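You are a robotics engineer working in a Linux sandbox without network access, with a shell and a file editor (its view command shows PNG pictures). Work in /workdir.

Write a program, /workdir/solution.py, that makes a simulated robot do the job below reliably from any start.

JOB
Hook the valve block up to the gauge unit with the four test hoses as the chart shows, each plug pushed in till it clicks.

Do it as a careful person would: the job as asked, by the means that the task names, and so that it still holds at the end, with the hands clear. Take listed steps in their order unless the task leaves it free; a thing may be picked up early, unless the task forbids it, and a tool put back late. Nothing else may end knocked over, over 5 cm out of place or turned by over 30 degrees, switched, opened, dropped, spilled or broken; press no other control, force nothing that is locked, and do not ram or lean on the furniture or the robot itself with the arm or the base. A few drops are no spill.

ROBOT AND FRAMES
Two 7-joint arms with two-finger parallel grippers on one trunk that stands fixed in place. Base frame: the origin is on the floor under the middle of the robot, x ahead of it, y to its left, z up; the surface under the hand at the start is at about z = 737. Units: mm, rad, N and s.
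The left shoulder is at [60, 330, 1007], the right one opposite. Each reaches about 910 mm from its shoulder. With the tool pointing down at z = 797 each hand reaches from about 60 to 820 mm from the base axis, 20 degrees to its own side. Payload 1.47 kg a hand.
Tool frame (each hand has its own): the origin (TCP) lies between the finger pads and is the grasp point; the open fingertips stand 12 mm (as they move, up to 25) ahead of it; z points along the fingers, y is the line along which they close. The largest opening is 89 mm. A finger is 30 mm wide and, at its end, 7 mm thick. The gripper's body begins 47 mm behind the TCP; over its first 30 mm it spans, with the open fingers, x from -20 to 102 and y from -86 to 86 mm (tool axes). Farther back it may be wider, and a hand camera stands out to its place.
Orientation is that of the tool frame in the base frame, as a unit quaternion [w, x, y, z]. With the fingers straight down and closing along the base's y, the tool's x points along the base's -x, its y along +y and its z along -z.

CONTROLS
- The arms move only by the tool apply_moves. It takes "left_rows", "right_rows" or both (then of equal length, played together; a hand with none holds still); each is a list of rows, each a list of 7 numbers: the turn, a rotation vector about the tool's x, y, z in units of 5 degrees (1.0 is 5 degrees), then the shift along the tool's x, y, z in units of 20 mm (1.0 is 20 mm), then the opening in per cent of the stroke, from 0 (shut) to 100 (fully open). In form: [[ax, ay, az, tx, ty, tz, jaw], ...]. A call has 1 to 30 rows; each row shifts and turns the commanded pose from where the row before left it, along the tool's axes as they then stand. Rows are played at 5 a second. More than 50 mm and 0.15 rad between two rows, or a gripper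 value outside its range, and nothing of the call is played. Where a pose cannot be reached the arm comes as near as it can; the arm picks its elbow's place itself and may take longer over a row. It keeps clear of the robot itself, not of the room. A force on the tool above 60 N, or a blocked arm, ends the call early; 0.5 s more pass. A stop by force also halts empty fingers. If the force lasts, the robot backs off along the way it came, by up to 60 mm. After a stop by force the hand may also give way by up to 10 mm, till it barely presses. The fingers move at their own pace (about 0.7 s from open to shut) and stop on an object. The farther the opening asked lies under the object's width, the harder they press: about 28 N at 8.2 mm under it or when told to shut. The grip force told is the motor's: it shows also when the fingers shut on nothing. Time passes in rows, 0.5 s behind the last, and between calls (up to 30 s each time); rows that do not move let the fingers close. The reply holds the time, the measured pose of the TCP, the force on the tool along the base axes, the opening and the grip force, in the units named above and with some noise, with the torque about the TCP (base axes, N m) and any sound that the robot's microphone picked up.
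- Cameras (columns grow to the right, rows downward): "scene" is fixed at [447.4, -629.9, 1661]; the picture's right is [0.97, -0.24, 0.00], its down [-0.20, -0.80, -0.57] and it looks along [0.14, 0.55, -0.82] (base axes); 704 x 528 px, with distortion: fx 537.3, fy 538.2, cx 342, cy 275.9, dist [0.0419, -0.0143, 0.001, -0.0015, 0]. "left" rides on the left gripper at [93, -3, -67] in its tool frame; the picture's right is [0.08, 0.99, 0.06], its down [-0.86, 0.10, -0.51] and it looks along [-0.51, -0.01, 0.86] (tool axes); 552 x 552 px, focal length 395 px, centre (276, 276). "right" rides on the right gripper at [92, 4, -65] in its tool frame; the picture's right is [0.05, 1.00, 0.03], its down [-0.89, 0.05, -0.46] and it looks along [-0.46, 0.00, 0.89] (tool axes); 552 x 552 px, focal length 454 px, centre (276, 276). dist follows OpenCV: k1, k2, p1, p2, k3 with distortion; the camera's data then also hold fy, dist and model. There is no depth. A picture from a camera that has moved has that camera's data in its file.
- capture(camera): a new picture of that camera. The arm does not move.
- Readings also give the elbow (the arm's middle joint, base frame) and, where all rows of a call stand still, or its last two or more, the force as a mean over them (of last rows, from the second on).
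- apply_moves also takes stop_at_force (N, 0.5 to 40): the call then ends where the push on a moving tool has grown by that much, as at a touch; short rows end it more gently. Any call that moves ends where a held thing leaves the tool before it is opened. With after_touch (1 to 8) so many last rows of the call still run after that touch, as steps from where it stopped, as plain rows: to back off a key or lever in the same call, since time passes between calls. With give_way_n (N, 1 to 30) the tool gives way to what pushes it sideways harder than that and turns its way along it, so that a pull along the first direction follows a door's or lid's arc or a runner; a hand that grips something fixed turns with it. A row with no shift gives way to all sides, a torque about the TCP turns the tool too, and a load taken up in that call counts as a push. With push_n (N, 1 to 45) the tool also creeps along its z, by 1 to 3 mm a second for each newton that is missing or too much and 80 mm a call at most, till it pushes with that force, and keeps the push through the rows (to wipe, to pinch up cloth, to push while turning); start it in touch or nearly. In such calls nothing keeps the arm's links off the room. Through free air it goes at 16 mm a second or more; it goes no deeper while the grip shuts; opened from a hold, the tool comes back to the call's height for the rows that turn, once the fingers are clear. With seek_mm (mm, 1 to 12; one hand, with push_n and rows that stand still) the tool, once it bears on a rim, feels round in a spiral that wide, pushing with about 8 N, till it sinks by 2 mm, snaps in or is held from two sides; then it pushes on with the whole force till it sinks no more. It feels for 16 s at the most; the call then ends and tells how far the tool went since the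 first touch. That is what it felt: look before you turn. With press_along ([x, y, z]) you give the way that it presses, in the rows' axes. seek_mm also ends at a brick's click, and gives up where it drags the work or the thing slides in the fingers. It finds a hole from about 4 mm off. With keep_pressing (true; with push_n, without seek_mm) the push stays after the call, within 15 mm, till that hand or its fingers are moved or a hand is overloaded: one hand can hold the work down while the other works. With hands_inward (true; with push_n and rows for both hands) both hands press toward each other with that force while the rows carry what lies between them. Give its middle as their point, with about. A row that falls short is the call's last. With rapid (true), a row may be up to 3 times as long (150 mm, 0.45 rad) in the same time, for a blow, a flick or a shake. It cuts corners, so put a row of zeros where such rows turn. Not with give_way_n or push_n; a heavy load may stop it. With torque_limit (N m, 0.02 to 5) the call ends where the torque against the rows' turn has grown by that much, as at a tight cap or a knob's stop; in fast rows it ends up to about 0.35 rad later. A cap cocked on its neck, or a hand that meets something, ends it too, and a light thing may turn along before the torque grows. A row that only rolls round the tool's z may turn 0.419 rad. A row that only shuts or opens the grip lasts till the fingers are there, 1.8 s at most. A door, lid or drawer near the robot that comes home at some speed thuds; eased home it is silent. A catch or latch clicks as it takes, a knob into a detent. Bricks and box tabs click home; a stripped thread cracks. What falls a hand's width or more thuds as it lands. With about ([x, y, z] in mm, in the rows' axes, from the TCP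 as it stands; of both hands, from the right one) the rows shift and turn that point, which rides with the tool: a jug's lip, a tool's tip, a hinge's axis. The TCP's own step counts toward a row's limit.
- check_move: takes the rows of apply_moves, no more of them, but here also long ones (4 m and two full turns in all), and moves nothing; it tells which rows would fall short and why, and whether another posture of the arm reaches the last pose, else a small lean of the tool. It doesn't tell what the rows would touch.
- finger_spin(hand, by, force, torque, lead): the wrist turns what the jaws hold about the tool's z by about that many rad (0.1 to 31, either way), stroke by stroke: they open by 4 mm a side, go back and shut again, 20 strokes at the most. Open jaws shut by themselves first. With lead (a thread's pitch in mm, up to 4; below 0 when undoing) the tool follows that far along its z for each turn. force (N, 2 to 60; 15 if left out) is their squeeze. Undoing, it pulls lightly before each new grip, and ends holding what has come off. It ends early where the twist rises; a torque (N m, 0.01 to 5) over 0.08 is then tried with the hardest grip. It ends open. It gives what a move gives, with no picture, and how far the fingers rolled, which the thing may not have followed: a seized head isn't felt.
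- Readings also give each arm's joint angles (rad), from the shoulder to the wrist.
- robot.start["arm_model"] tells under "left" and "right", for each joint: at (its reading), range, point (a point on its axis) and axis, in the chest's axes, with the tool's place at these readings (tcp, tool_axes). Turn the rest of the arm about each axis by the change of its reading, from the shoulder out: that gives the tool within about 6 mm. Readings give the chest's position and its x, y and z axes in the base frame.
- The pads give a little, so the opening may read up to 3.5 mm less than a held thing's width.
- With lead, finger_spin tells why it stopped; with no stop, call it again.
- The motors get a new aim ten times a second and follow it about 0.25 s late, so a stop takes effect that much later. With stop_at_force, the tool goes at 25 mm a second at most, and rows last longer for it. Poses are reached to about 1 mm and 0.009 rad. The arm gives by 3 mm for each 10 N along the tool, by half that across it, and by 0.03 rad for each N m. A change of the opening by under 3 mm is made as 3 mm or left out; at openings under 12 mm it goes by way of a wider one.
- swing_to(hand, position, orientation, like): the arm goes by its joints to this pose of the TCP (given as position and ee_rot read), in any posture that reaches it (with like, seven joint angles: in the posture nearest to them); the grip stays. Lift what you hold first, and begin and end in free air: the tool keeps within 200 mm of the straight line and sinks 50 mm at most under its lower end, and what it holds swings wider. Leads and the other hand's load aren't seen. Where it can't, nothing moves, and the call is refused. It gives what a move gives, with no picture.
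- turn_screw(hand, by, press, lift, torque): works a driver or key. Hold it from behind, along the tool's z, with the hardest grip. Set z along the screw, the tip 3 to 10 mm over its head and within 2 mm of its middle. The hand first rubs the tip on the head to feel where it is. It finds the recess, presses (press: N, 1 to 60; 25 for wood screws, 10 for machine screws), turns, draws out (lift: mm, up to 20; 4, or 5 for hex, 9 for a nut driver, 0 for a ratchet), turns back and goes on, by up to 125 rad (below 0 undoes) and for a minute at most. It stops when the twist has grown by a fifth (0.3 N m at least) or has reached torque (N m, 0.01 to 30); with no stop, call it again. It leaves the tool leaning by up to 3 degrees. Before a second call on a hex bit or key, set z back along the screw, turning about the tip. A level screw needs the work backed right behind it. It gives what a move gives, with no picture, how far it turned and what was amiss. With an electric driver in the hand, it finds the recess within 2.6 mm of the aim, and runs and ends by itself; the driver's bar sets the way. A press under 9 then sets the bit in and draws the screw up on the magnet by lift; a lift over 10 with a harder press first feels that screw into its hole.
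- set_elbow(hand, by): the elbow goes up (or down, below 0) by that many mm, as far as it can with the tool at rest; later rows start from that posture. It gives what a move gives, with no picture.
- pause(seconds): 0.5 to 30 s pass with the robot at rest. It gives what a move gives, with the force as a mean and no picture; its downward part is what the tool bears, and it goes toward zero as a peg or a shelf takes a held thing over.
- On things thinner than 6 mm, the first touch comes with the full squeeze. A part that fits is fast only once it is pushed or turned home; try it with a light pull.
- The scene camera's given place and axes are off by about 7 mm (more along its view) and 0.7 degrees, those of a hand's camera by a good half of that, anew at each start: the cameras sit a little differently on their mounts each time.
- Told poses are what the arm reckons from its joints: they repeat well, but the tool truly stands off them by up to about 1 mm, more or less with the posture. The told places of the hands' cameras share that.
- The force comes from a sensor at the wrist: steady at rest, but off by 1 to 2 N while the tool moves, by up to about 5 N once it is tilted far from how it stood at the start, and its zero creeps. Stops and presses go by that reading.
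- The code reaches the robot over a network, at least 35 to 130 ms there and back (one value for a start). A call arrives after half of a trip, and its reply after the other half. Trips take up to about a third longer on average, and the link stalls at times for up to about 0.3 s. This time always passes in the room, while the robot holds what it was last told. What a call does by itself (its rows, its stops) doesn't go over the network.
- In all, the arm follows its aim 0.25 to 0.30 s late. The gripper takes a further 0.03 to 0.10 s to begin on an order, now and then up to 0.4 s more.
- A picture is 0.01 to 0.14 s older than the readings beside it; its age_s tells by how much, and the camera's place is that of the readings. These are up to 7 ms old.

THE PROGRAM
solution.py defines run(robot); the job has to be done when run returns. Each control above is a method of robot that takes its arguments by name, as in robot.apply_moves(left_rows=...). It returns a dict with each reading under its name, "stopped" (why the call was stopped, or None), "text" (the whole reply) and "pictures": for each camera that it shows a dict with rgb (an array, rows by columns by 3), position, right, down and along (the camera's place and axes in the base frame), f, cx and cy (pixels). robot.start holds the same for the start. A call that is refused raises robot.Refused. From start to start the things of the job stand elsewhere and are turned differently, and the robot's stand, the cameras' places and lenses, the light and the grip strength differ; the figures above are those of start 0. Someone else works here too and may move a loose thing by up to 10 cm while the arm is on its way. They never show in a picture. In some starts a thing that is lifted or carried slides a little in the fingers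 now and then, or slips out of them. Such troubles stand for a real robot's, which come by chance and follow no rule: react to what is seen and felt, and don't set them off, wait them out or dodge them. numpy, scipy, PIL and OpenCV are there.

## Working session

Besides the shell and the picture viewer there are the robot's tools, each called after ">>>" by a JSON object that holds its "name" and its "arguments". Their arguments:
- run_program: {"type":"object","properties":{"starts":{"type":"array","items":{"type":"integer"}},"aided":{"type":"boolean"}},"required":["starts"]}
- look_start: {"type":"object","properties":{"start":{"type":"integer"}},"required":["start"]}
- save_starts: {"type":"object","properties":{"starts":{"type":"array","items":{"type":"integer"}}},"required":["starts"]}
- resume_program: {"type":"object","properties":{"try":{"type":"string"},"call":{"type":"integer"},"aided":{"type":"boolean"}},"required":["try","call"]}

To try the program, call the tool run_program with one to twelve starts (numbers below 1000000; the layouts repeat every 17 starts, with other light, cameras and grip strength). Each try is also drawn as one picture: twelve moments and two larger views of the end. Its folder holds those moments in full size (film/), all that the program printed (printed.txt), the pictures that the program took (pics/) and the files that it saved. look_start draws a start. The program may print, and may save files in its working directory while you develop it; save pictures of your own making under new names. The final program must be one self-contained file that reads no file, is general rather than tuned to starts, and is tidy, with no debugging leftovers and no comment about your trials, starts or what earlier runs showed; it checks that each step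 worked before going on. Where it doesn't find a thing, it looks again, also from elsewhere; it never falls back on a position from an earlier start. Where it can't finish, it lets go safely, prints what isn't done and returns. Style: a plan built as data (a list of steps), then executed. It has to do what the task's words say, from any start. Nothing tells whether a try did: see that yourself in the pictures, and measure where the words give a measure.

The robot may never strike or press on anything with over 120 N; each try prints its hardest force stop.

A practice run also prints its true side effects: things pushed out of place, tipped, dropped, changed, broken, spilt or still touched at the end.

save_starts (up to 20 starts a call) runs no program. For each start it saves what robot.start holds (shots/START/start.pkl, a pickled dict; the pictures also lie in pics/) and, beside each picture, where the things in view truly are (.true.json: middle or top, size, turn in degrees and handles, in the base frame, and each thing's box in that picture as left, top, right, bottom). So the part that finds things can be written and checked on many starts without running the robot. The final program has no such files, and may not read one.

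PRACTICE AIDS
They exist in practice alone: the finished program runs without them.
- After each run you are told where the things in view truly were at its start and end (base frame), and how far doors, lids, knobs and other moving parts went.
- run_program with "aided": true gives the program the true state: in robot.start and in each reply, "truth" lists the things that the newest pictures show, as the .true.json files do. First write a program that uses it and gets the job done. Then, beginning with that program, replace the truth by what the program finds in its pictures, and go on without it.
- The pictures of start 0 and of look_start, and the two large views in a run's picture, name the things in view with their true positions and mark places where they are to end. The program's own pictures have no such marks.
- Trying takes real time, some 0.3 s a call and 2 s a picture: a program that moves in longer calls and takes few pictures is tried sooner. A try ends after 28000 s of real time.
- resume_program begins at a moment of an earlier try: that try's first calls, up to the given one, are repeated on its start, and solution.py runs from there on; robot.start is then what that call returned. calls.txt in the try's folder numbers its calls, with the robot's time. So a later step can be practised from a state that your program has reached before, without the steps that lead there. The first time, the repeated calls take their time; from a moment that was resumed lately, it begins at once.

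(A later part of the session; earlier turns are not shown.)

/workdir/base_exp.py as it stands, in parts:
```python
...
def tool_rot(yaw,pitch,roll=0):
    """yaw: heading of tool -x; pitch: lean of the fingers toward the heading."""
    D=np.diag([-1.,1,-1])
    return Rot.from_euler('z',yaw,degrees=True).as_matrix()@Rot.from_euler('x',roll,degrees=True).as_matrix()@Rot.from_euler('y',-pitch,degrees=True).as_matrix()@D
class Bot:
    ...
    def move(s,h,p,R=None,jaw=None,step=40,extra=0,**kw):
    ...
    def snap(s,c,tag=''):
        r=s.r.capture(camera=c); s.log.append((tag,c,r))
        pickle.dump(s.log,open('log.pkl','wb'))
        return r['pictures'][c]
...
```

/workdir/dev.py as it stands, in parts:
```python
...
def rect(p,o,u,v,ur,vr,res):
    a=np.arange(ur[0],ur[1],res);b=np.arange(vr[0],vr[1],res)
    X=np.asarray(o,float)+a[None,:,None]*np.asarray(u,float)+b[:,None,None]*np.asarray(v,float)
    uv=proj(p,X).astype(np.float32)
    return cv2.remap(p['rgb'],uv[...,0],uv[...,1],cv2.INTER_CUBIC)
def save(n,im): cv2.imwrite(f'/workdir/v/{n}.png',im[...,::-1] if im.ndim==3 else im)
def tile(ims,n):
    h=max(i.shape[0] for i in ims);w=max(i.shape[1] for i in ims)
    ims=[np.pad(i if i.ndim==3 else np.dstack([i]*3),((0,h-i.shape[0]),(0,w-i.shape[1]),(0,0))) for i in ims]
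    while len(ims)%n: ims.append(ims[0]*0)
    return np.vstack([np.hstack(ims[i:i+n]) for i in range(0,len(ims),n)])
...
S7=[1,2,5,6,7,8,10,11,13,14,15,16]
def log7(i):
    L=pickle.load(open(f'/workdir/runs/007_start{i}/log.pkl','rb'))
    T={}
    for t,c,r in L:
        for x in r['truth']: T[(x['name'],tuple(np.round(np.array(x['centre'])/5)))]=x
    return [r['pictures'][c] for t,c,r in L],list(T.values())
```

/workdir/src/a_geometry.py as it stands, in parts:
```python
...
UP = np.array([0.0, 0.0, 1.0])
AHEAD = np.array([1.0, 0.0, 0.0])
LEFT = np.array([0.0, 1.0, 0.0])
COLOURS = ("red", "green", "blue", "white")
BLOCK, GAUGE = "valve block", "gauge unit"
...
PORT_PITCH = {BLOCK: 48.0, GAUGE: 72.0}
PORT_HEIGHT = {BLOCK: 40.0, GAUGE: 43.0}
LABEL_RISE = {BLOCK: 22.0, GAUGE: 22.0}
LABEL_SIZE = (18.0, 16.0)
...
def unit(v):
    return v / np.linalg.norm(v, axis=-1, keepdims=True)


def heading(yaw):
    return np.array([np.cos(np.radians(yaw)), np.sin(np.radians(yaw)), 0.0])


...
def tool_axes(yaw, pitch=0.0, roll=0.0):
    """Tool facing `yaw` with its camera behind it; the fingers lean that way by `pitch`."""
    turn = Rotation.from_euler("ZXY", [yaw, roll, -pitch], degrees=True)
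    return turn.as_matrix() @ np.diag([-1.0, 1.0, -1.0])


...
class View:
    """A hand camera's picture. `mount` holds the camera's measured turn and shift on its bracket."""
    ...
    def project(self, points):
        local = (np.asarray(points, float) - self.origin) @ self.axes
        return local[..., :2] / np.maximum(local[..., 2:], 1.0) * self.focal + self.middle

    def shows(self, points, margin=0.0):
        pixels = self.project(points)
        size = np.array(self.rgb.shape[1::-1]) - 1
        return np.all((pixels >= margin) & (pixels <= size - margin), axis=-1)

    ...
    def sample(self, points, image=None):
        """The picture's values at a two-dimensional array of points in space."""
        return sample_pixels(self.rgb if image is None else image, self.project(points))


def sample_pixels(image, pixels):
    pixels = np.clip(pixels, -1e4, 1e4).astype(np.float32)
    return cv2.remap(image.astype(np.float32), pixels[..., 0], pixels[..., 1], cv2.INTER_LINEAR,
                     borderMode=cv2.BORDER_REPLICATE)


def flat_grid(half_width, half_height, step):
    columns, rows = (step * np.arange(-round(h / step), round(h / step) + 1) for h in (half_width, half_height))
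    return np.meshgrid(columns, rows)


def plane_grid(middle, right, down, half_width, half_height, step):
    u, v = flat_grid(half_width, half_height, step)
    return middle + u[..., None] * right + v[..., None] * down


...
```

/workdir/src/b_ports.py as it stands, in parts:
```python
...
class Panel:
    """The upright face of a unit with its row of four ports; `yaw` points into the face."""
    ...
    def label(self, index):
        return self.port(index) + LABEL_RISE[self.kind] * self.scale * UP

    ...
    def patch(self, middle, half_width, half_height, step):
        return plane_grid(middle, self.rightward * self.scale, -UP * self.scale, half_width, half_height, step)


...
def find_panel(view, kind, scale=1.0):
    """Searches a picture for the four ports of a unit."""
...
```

```bash
cd /workdir && sed -i 's/PORT_HEIGHT = {BLOCK: 40.0/PORT_HEIGHT = {BLOCK: 42.0/; s/LABEL_RISE = {BLOCK: 22.0/LABEL_RISE = {BLOCK: 22.2/' src/a_geometry.py && cat > src/c_chart.py <<'EOF'
# ---------------------------------------------------------------- chart

def tints(rgb):
    """How strongly each pixel of a white-balanced image is red, green and blue (0 for grey)."""
    red, green, blue = np.moveaxis(rgb, -1, 0)
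    level = rgb.max(-1) + 0.12
    return {"red": (red - np.maximum(green, blue) - 1.5 * np.abs(green - blue)) / level,
            "green": 1.5 * (green - np.maximum(red, blue)) / level,
            "blue": (blue - np.maximum(0.6 * red + 0.4 * green, 2.0 * green - blue)) / level}


def chart_bars(tint):
    """The left and right ends of the long, thin, nearly level stripes of a tint."""
    count, labels, stats, _ = cv2.connectedComponentsWithStats((tint > 0.25).astype(np.uint8))
    bars = []
    for number in range(1, count):
        width, area = stats[number, cv2.CC_STAT_WIDTH], stats[number, cv2.CC_STAT_AREA]
        if width > 120 and 0.03 < area / width ** 2 < 0.12:
            rows, columns = np.nonzero(labels == number)
            line = np.polyfit(columns, rows, 1)
            bars.append(np.array([[x, np.polyval(line, x)] for x in np.percentile(columns, [0.4, 99.6])]))
    return bars


def glyph(patch):
    """The bright character in the middle of a patch, brought to a common size."""
    low, high = np.percentile(patch, [25, 97])
    ink = np.clip((patch - low) / (high - low + 1e-6), 0, 1)
    labels, count = ndimage.label(ink > 0.5)
    rows, columns = patch.shape
    inner = labels[rows // 5:-rows // 5, columns // 5:-columns // 5]
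    if not inner.any():
        return np.zeros(400)
    ys, xs = np.nonzero(labels == 1 + np.argmax(np.bincount(inner.ravel(), minlength=count + 1)[1:]))
    u, v = np.meshgrid(*[np.linspace(-2.1, 2.1, 20)] * 2)
    shape = sample_pixels(ink, np.dstack([xs.mean() + u * xs.std(), ys.mean() + v * ys.std()]))
    shape = cv2.GaussianBlur(shape, (0, 0), 0.8).ravel()
    return (shape - shape.mean()) / (np.linalg.norm(shape - shape.mean()) + 1e-6)


def label_glyphs(view, panel):
    grey = view.rgb.mean(-1)
    return [glyph(-view.sample(panel.patch(panel.label(i), 7.5, 7.0, 0.25), grey)) for i in range(4)]


def find_chart(view):
    """The chart's rows as {colour: (glyph at the valve block, glyph at the gauge unit)}, or None."""
    image = view.sample(plane_grid(view.origin + 480 * AHEAD - 40 * UP, -LEFT, -UP, 360, 230, 1.0))
    grey = image.mean(-1)
    paper = np.median(image[130:330, 220:500].reshape(-1, 3), axis=0)
    stripes = tints(cv2.GaussianBlur(image / paper.astype(np.float32), (0, 0), 1.0))
    u, v = flat_grid(1.3, 1.3, 0.04)
    reach = np.maximum(np.abs(u), np.abs(v))
    best, chart = 0.25, None
    for bars in itertools.product(*(chart_bars(stripes[colour]) for colour in COLOURS[:3])):
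        order = np.argsort([bar[:, 1].mean() for bar in bars])
        for rows in itertools.combinations(range(4), 3):
            ends = np.array([[side, row] for row in rows for side in (0.0, 1.0)])
            warp = cv2.findHomography(ends, np.concatenate([bars[i] for i in order]))[0]
            if warp is None:
                continue
            badges = [[sample_pixels(grey, cv2.perspectiveTransform(np.dstack([x + 0.102 * u, row + 0.46 * v]), warp))
                       for x in (-0.102, 1.102)] for row in range(4)]
            contrast = min(1 - badge[(reach > 0.72) & (reach < 0.88)].mean() / badge[side * u > 1.15].mean()
                           for pair in badges for side, badge in zip((-1, 1), pair))
            if contrast > best:
                colours = {row: COLOURS[i] for row, i in zip(rows, order)}
                best = contrast
                chart = {colours.get(row, "white"): [glyph(badge[11:-11, 11:-11]) for badge in badges[row]]
                         for row in range(4)}
    return chart


def match_chart(chart, labels):
    """{(colour, unit): port number}, by matching the chart's characters with the ports' labels."""
    wiring = {}
    for column, kind in enumerate((BLOCK, GAUGE)):
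        likeness = np.array([[chart[colour][column] @ label for label in labels[kind]] for colour in COLOURS])
        rows, ports = linear_sum_assignment(-likeness)
        if likeness[rows, ports].min() < 0.7:
            return None
        wiring.update({(COLOURS[row], kind): int(port) for row, port in zip(rows, ports)})
    return wiring


EOF
cat > t_chart.py <<'EOF'
from dev import *
import time
exec(''.join(open(f'src/{n}.py').read() for n in ['a_geometry','b_ports','c_chart']))
ims=[]
for i in S7[1:]:
    P,T=log7(i)
    lab={kind:label_glyphs(View(P[k]),find_panel(View(P[k]),kind)) for k,kind in ((0,BLOCK),(1,GAUGE))}
    ch=find_chart(View(P[2]))
    if ch is None: print(i,None);continue
    L=[np.array([[ch[c][k]@l for l in lab[kind]] for c in COLOURS]) for k,kind in ((0,BLOCK),(1,GAUGE))]
    w=match_chart(ch,lab)
    print(i,w and list(w.values()),[np.sort(l,1)[:,-1] for l in L],[round(np.sort(l,1)[:,-2].max(),2) for l in L])
EOF
python3 t_chart.py
```

```text
2 [0, 1, 3, 2, 1, 2, 3, 0] [array([0.98, 0.99, 0.98, 0.97], dtype=float32), array([0.97, 0.98, 0.95, 0.96], dtype=float32)] [np.float32(0.55), np.float32(0.75)]
5 [0, 1, 3, 2, 1, 2, 3, 0] [array([0.98, 0.99, 0.98, 0.98], dtype=float32), array([0.96, 0.98, 0.96, 0.99], dtype=float32)] [np.float32(0.51), np.float32(0.72)]
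6 [0, 1, 3, 2, 1, 2, 3, 0] [array([0.98, 0.99, 0.99, 0.99], dtype=float32), array([0.96, 0.97, 0.96, 0.97], dtype=float32)] [np.float32(0.57), np.float32(0.74)]
7 [0, 1, 3, 2, 1, 2, 3, 0] [array([0.98, 0.99, 0.99, 0.98], dtype=float32), array([0.95, 0.97, 0.97, 0.94], dtype=float32)] [np.float32(0.58), np.float32(0.7)]
8 None [array([0.99, 0.99, 0.99, 0.99], dtype=float32), array([0.97, 0.98, 0.21, 0.98], dtype=float32)] [np.float32(0.52), np.float32(0.74)]
10 [0, 1, 3, 2, 1, 2, 3, 0] [array([0.98, 0.98, 0.98, 0.98], dtype=float32), array([0.96, 0.97, 0.98, 0.98], dtype=float32)] [np.float32(0.56), np.float32(0.72)]
11 [0, 1, 3, 2, 1, 2, 3, 0] [array([0.98, 0.97, 0.97, 0.98], dtype=float32), array([0.9 , 0.96, 0.97, 0.92], dtype=float32)] [np.float32(0.57), np.float32(0.74)]
13 [0, 1, 3, 2, 1, 2, 3, 0] [array([0.99, 0.99, 0.99, 0.99], dtype=float32), array([0.96, 0.97, 0.97, 0.94], dtype=float32)] [np.float32(0.55), np.float32(0.71)]
14 None [array([0.98, 0.99, 0.99, 0.99], dtype=float32), array([0.98, 0.99, 0.36, 0.98], dtype=float32)] [np.float32(0.54), np.float32(0.71)]
15 None [array([0.99, 0.99, 0.99, 0.99], dtype=float32), array([0.98, 0.99, 0.39, 0.97], dtype=float32)] [np.float32(0.51), np.float32(0.73)]
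16 [0, 1, 3, 2, 1, 2, 3, 0] [array([0.99, 0.99, 0.99, 0.99], dtype=float32), array([0.98, 0.98, 0.97, 0.96], dtype=float32)] [np.float32(0.53), np.float32(0.73)]
```

```bash
cd /workdir && cat base_exp.py > solution.py; cat >> solution.py <<'EOF'
def run(robot):
    import io,contextlib
    b=Bot(robot)
    with contextlib.redirect_stdout(io.StringIO()):
        b.move('left',[430,260,900],tool_rot(0,0),jaw=30,extra=1)
        b.move('right',[330,-120,1040],tool_rot(70,55),jaw=100,extra=1)
        b.move('left',[430,260,900],tool_rot(-15,0),jaw=30,extra=1); b.snap('right','side'); b.log.append(('r','right',b.last))
        b.move('left',[430,260,900],tool_rot(75,0),jaw=30,extra=1); b.snap('right','back'); b.log.append(('r','right',b.last))
        b.move('left',[430,260,900],tool_rot(165,0),jaw=30,extra=1)
        b.move('left',[430,260,900],tool_rot(255,0),jaw=30,extra=1); b.snap('right','front'); b.log.append(('r','right',b.last))
        pickle.dump(b.log,open('log.pkl','wb'))
EOF
```

```text
(no output)
```

>>> {"name": "run_program", "arguments": {"starts": [14], "aided": true}}

```text
start 14: the program ran to its end; ended at 17 s after 9 calls; force stops 0; side effects: none; picture: runs/008_start14/film.png
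truly, at the start (base frame, mm): red gauge hose middle [584.0, -3.0, 736.0]; red hose plug middle [661.0, 251.0, 740.0], turned 60.0 degrees; red hose plug middle [595.0, -228.0, 740.0], turned -50.0 degrees; green gauge hose middle [500.0, -51.0, 735.0]; green hose plug middle [521.0, 195.0, 740.0], turned 113.0 degrees; green hose plug middle [484.0, -307.0, 740.0], turned 66.0 degrees; white gauge hose middle [688.0, -122.0, 735.0]; white hose plug middle [644.0, 153.0, 740.0], turned 100.0 degrees; white hose plug middle [724.0, -397.0, 743.0], turned 148.0 degrees; blue gauge hose middle [556.0, -90.0, 735.0]; blue hose plug middle [558.0, 179.0, 740.0], turned 92.0 degrees; blue hose plug middle [509.0, -359.0, 740.0], turned 80.0 degrees; bag sealer time dial middle [616.0, -589.0, 925.0], turned to 60.0 degrees (shut 0.0, open 120.0)
truly, at the end (base frame, mm): red gauge hose middle [584.0, -3.0, 736.0]; red hose plug middle [661.0, 251.0, 740.0], turned 60.0 degrees; red hose plug middle [595.0, -228.0, 740.0], turned -50.0 degrees; green gauge hose middle [500.0, -51.0, 735.0]; green hose plug middle [521.0, 195.0, 740.0], turned 113.0 degrees; green hose plug middle [484.0, -307.0, 740.0], turned 66.0 degrees; white gauge hose middle [688.0, -122.0, 735.0]; white hose plug middle [644.0, 153.0, 740.0], turned 100.0 degrees; white hose plug middle [724.0, -397.0, 743.0], turned 148.0 degrees; blue gauge hose middle [556.0, -90.0, 735.0]; blue hose plug middle [558.0, 179.0, 740.0], turned 92.0 degrees; blue hose plug middle [509.0, -359.0, 740.0], turned 80.0 degrees
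truly, parts that move: bag sealer time dial turns from 0 (shut) to 120 (open) degrees: 60 at the start, 60 to 60 on the way, 60 at the end
```

```bash
cd /workdir && python3 -c "
from dev import *
L=pickle.load(open('runs/008_start14/log.pkl','rb'))
ims=[]
for k in (0,2,4):
    p=L[k][2]['pictures']['right'];r=L[k+1][2];q=r['left_ee_rot'];R=Rot.from_quat(q[1:]+q[:1]).as_matrix()
    print(r['left_position'],R.T@(p['position']-r['left_position']),r['right_joint angles'])
    im=rect(p,r['left_position'],R[:,0 if k==0 else 1],R[:,2],(-100,120) if k==0 else (-80,80),(-260,40),.4)
    im=(255*(im/255.)**.6).astype(np.uint8)
    im[::50,::5]=[255,255,0];im[::5,::50]=[255,255,0];ims.append(im)
c=log7(14)[0][2]['rgb'][::-1,::-1][200:450,300:552]
save('a',np.hstack(ims+[np.pad(c,((0,500),(0,0),(0,0)))]))
"
```

```text
[429.9, 259.3, 899.8] [   9.18 -498.53 -101.36] [1.555, -1.874, -1.037, 2.859, -1.192, 1.052, -3.075]
[430.2, 259.7, 900.0] [ 498.66    9.28 -102.8 ] [1.555, -1.874, -1.037, 2.859, -1.192, 1.052, -3.075]
[429.7, 259.8, 900.5] [-498.87  -10.92 -100.91] [1.555, -1.874, -1.037, 2.859, -1.192, 1.052, -3.075]
```

View /workdir/v/a.png

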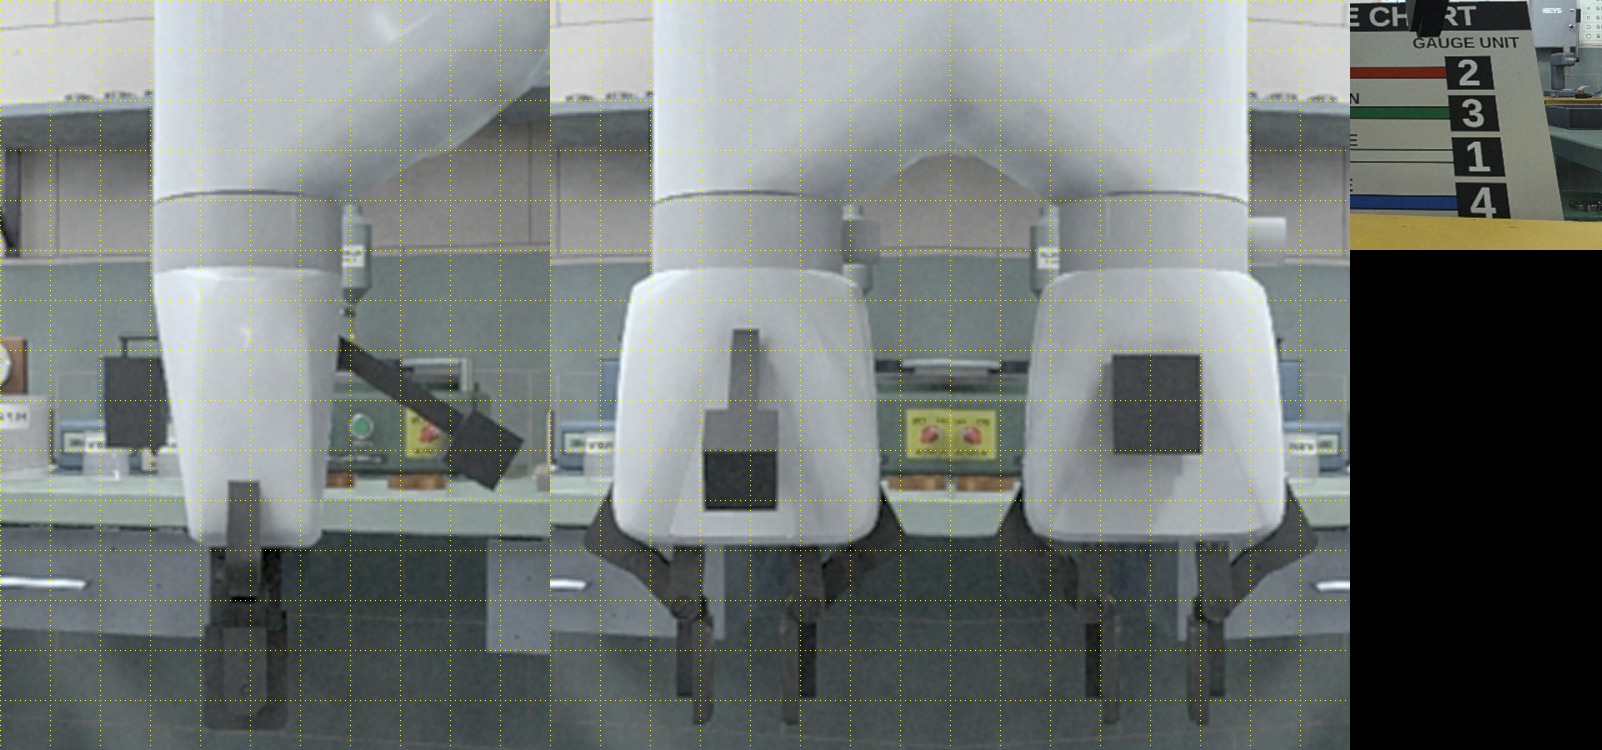

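```bash
cd /workdir
cat > src/d_shapes.py <<'EOF'
# ---------------------------------------------------------------- shapes of the hands and the units

@dataclass
class Pose:
    """A pose of the TCP; see tool_axes. `spin` turns the tool about its own z."""
    place: np.ndarray
    yaw: float = 0.0
    pitch: float = 0.0
    roll: float = 0.0
    spin: float = 0.0

    @property
    def angles(self):
        return np.array([self.yaw, self.pitch, self.roll, self.spin])

    @property
    def axes(self):
        return tool_axes(self.yaw, self.pitch, self.roll) @ Rotation.from_euler("z", self.spin, True).as_matrix()

    def moved(self, shift):
        return replace(self, place=self.place + shift)


def fingertip(opening):
    """How far the fingertips stand ahead of the TCP; the linkage draws them back as it opens."""
    return np.sqrt(55.0 ** 2 - (opening / 2 - 8.9) ** 2) - 30.0


def hand_parts(opening):
    """Convex parts of a hand in tool axes, each given by two facing rectangles of corners."""
    def rectangle(xs, ys, z):
        return [(x, y, z) for x in xs for y in ys]

    def box(xs, ys, zs):
        return rectangle(xs, ys, zs[0]) + rectangle(xs, ys, zs[1])

    inner, tip, knuckle = opening / 2, fingertip(opening), 56 + 0.34 * opening
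    finger = [box((-15, 15), (inner, inner + 7), (tip, tip - 11)),
              box((-16, 16), (inner, inner + 13), (tip - 11, tip - 40)),
              box((-16, 16), (inner, inner + 18), (tip - 40, -47)),
              rectangle((-6, 6), (inner + 8, inner + 19), tip - 44) + rectangle((-6, 6), (40, knuckle), -48),
              rectangle((-6, 6), (40, knuckle), -48) + rectangle((-6, 6), (40, 54), -75)]
    body = [rectangle((-21, 29), (-53, 53), -47) + rectangle((-37, 37), (-47, 47), -158),
            box((-57, -30), (-17, 17), (-87, -123)),
            box((-38, 38), (-38, 45), (-158, -290)),
            [(x, y, z) for x, z in ((99, -68), (75, -82), (112, -90), (88, -104)) for y in (-15, 15)],
            [(x, y, z) for x, z in ((80, -87), (85, -96), (34, -120), (37, -131)) for y in (-6, 6)]]
    finger = np.array(finger, float)
    return np.concatenate([finger, finger * [1, -1, 1], np.array(body, float)])


def hand_points(opening, spacing=9.0):
    """Points on the surface of a hand, in tool axes."""
    points = []
    for part in hand_parts(opening):
        corners = part.reshape(2, 2, 2, 3)
        sizes = [np.linalg.norm(np.diff(corners, axis=axis), axis=-1).max() for axis in range(3)]
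        shares = [np.linspace([1, 0], [0, 1], int(np.ceil(size / spacing)) + 1) for size in sizes]
        solid = np.einsum("ai,bj,ck,ijkd->abcd", *shares, corners)
        skin = np.ones(solid.shape[:3], bool)
        skin[1:-1, 1:-1, 1:-1] = False
        points.append(solid[skin])
    return np.concatenate(points)


@dataclass
class Box:
    """An upright box; `low` and `high` are its bounds (inward, leftward, up) from `origin`."""
    origin: np.ndarray
    yaw: float
    low: np.ndarray
    high: np.ndarray

    @property
    def axes(self):
        return np.array([heading(self.yaw), heading(self.yaw + 90), UP]).T

    def corners(self):
        return self.origin + np.array(list(itertools.product(*zip(self.low, self.high)))) @ self.axes.T

    def distance(self, points):
        local = (points - self.origin) @ self.axes
        outside = np.maximum(self.low - local, local - self.high)
        return np.linalg.norm(np.maximum(outside, 0), axis=-1) + np.minimum(outside.max(-1), 0)


UNIT_BOXES = {BLOCK: [((0, -100, 0), (92, 100, 74)), ((17, -100, 74), (75, 100, 124))],
              GAUGE: [((0, -150, 0), (85, 150, 143)), ((-6, -142, 75), (0, 142, 141))]}


def unit_boxes(panel):
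    foot = np.append(panel.middle[:2], panel.bench)
    return [Box(foot, panel.yaw, panel.scale * np.array(low), panel.scale * np.array(high))
            for low, high in UNIT_BOXES[panel.kind]]


def cover(view, solids, margin):
    """The pixels that convex solids, each given by its corners, take up in a picture."""
    mask = np.zeros(view.rgb.shape[:2], np.uint8)
    for corners in solids:
        edges = np.concatenate([np.linspace(a, b, 12) for a, b in itertools.combinations(corners, 2)])
        edges = edges[(edges - view.origin) @ view.axes[:, 2] > 15]
        if len(edges):
            cv2.fillConvexPoly(mask, cv2.convexHull(np.round(view.project(edges)).astype(np.int32)), 1)
    return cv2.dilate(mask, np.ones((2 * margin + 1,) * 2, np.uint8)) > 0


EOF
cat > src/e_plugs.py <<'EOF'
# ---------------------------------------------------------------- hoses and plugs

@dataclass
class Plug:
    """`middle` is the middle of the coloured sleeve; `axis` points toward the nipple."""
    colour: str
    middle: np.ndarray
    axis: np.ndarray
    score: float = 0.0


class BenchMap:
    """A picture laid flat at the plugs' height, a millimetre to the pixel, as one map per hose colour."""

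    def __init__(self, view, hidden, middle, half_size, scale):
        self.view, self.scale = view, scale
        self.grid = plane_grid(middle, AHEAD, LEFT, *half_size, 1.0)
        steep = unit(view.origin - self.grid)[..., 2] > 0.6
        self.valid = steep & view.shows(self.grid, 2) & (view.sample(self.grid, hidden) < 0.01)
        self.image = view.sample(self.grid)
        nearest = ndimage.distance_transform_edt(~self.valid, return_distances=False, return_indices=True)
        ground = cv2.medianBlur(self.image[tuple(nearest)].astype(np.uint8), 51).astype(np.float32) + 2
        cast = np.median(ground[self.valid], axis=0) if self.valid.any() else np.ones(3, np.float32)
        level = np.maximum((ground / cast).mean(-1, keepdims=True), 0.25)
        balanced = (self.image + 2) / cast / level
        self.shade = np.log(balanced.mean(-1))
        self.maps = {colour: np.clip((tint - 0.1) / 0.2, 0, 1) * self.valid for colour, tint in tints(balanced).items()}
        self.maps["white"] = np.clip((np.log(balanced.min(-1)) - 0.04) / 0.14, 0, 1) * self.valid

    def at(self, image, points):
        offsets = (np.asarray(points) - self.grid[0, 0])[..., :2]
        return ndimage.map_coordinates(image.astype(np.float32), [offsets[..., 1], offsets[..., 0]], order=1)

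    def plugs(self, colour):
        """The plugs of one colour, best first."""
        share = self.maps[colour].astype(np.float32)
        thick = cv2.GaussianBlur(share, (0, 0), 5.0 * self.scale)
        found = [self.match_plug(colour, self.grid[row, column])
                 for row, column in np.argwhere((thick > 0.42) & (thick == ndimage.maximum_filter(thick, 13)))[:60]]
        kept = []
        for plug in sorted(found, key=lambda plug: -plug.score):
            if all(np.linalg.norm(plug.middle - other.middle) > 14 for other in kept):
                kept.append(plug)
        return kept

    def match_plug(self, colour, near):
        """The best fit of a plug near a point: a sleeve with a nut ahead of it and a hose behind it."""
        share, size = self.maps[colour], self.scale

        def values(image, middles, yaws, along, across):
            a, b = (size * grid.ravel() for grid in np.meshgrid(along, across))
            cos, sin = np.cos(np.radians(yaws))[:, None], np.sin(np.radians(yaws))[:, None]
            return self.at(image, middles[:, None, None, :2] + np.stack([a * cos - b * sin, a * sin + b * cos], -1))

        middles = plane_grid(near, AHEAD, LEFT, 6, 6, 1.5).reshape(-1, 3)
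        yaws = np.arange(0.0, 360.0, 6.0)
        along, across = np.linspace(-10, 10, 7), np.linspace(-5, 5, 5)
        sleeve = values(share, middles, yaws, along, across).mean(-1)
        beside = values(share, middles, yaws, along, [-11, -9.5, 9.5, 11]).mean(-1)
        behind = values(share, middles, yaws, [-15.5, -18], [-7, -5.5, 5.5, 7]).mean(-1)
        ahead = values(share, middles, yaws, [15, 18], across).mean(-1) * (colour != "white")
        hose = values(share, middles, yaws, [-25, -28, -31, -34], [-2.5, 0, 2.5])
        hose = hose.reshape(*sleeve.shape, 3, 4).max(-2).mean(-1)
        busy = np.clip(ndimage.gaussian_gradient_magnitude(self.shade, 1.0) / 0.08, 0, 1) * self.valid
        metal = values(busy, middles, yaws, [14, 18, 22], [-7, -4, 4, 7]).mean(-1)
        metal += values(busy, middles, yaws, [26, 30], [-2.5, 2.5]).mean(-1)
        score = 0.6 * (sleeve - 0.7 * beside - 0.4 * behind - 0.3 * ahead) + 0.2 * hose + 0.1 * metal
        i, j = np.unravel_index(np.argmax(score), score.shape)
        return Plug(colour, middles[i], heading(yaws[j]), float(score[i, j]))


EOF
cat > t_plugs.py <<'EOF'
from dev import *
import time,sys
exec(''.join(open(f'src/{n}.py').read() for n in ['a_geometry','b_ports','c_chart','d_shapes','e_plugs']))
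ims=[]
for i in S7:
    P,T=log7(i)
    g=[t for t in T if t['name']=='gauge unit'][0]; s=g['size'][0]/300; z=g['foot_top_z'][0]
    blk=find_panel(View(P[0]),BLOCK,s)
    gau=find_panel(View(P[1]),GAUGE,s) or Panel(GAUGE,np.r_[(g['centre']-42*s*heading(g['yaw']+90))[:2],z+43*s],g['yaw']+90,s)
    out=''
    for k,c,pan in ((3,[560,160,1120],blk),(4,[560,-290,1120],gau)):
        v=View(P[k]); t=time.time()
        hid=cover(v,np.array(c)+hand_parts(26.6)@tool_axes(0,-18).T,22)|cover(v,[b.corners() for p in (blk,gau) for b in unit_boxes(p)],1)
        m=BenchMap(v,hid,np.array([540,c[1],pan.bench+7*s]),(300,330),s)
        im=m.image.astype(np.uint8).copy(); im[~m.valid]//=3
        for col in COLOURS:
            for p in m.plugs(col):
                if p.score<.4: continue
                tt=[t for t in T if t['name']==col+' hose plug']
                e=min(np.linalg.norm((p.middle+10.5*s*p.axis-t['centre'])[:2]) for t in tt)
                out+=f" {col[0]}{p.score:.2f}"+(f"({e:.0f})" if e<14 else f"[FALSE {p.middle[0]:.0f},{p.middle[1]:.0f}]")
                a=(p.middle-m.grid[0,0])[:2]
                cv2.arrowedLine(im,tuple(a.astype(int)),tuple((a+45*p.axis[:2]).astype(int)),(255,255,0),1)
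        out+=' |'
        if str(i) in sys.argv[1:]:
            mm=np.dstack([m.maps[c] for c in COLOURS[:3]])+m.maps['white'][...,None]
            ims+=[cv2.resize(x.transpose(1,0,2)[::-1,::-1],None,fx=.7,fy=.7,interpolation=cv2.INTER_AREA) for x in (im,(np.clip(mm,0,1)*255).astype(np.uint8))]
    print(i,out,'%.1fs'%(time.time()-t))
if ims: save('a',tile(ims,4))
EOF
python3 t_plugs.py 7 14
```

```text
Traceback (most recent call last):
  File "/workdir/t_plugs.py", line 17, in <module>
    for p in m.plugs(col):
             ~~~~~~~^^^^^
  File "<string>", line 522, in plugs
  File "<string>", line 542, in match_plug
  File "<string>", line 537, in values
  File "<string>", line 515, in at
ValueError: operands could not be broadcast together with shapes (81,60,35,2) (3,) 
```

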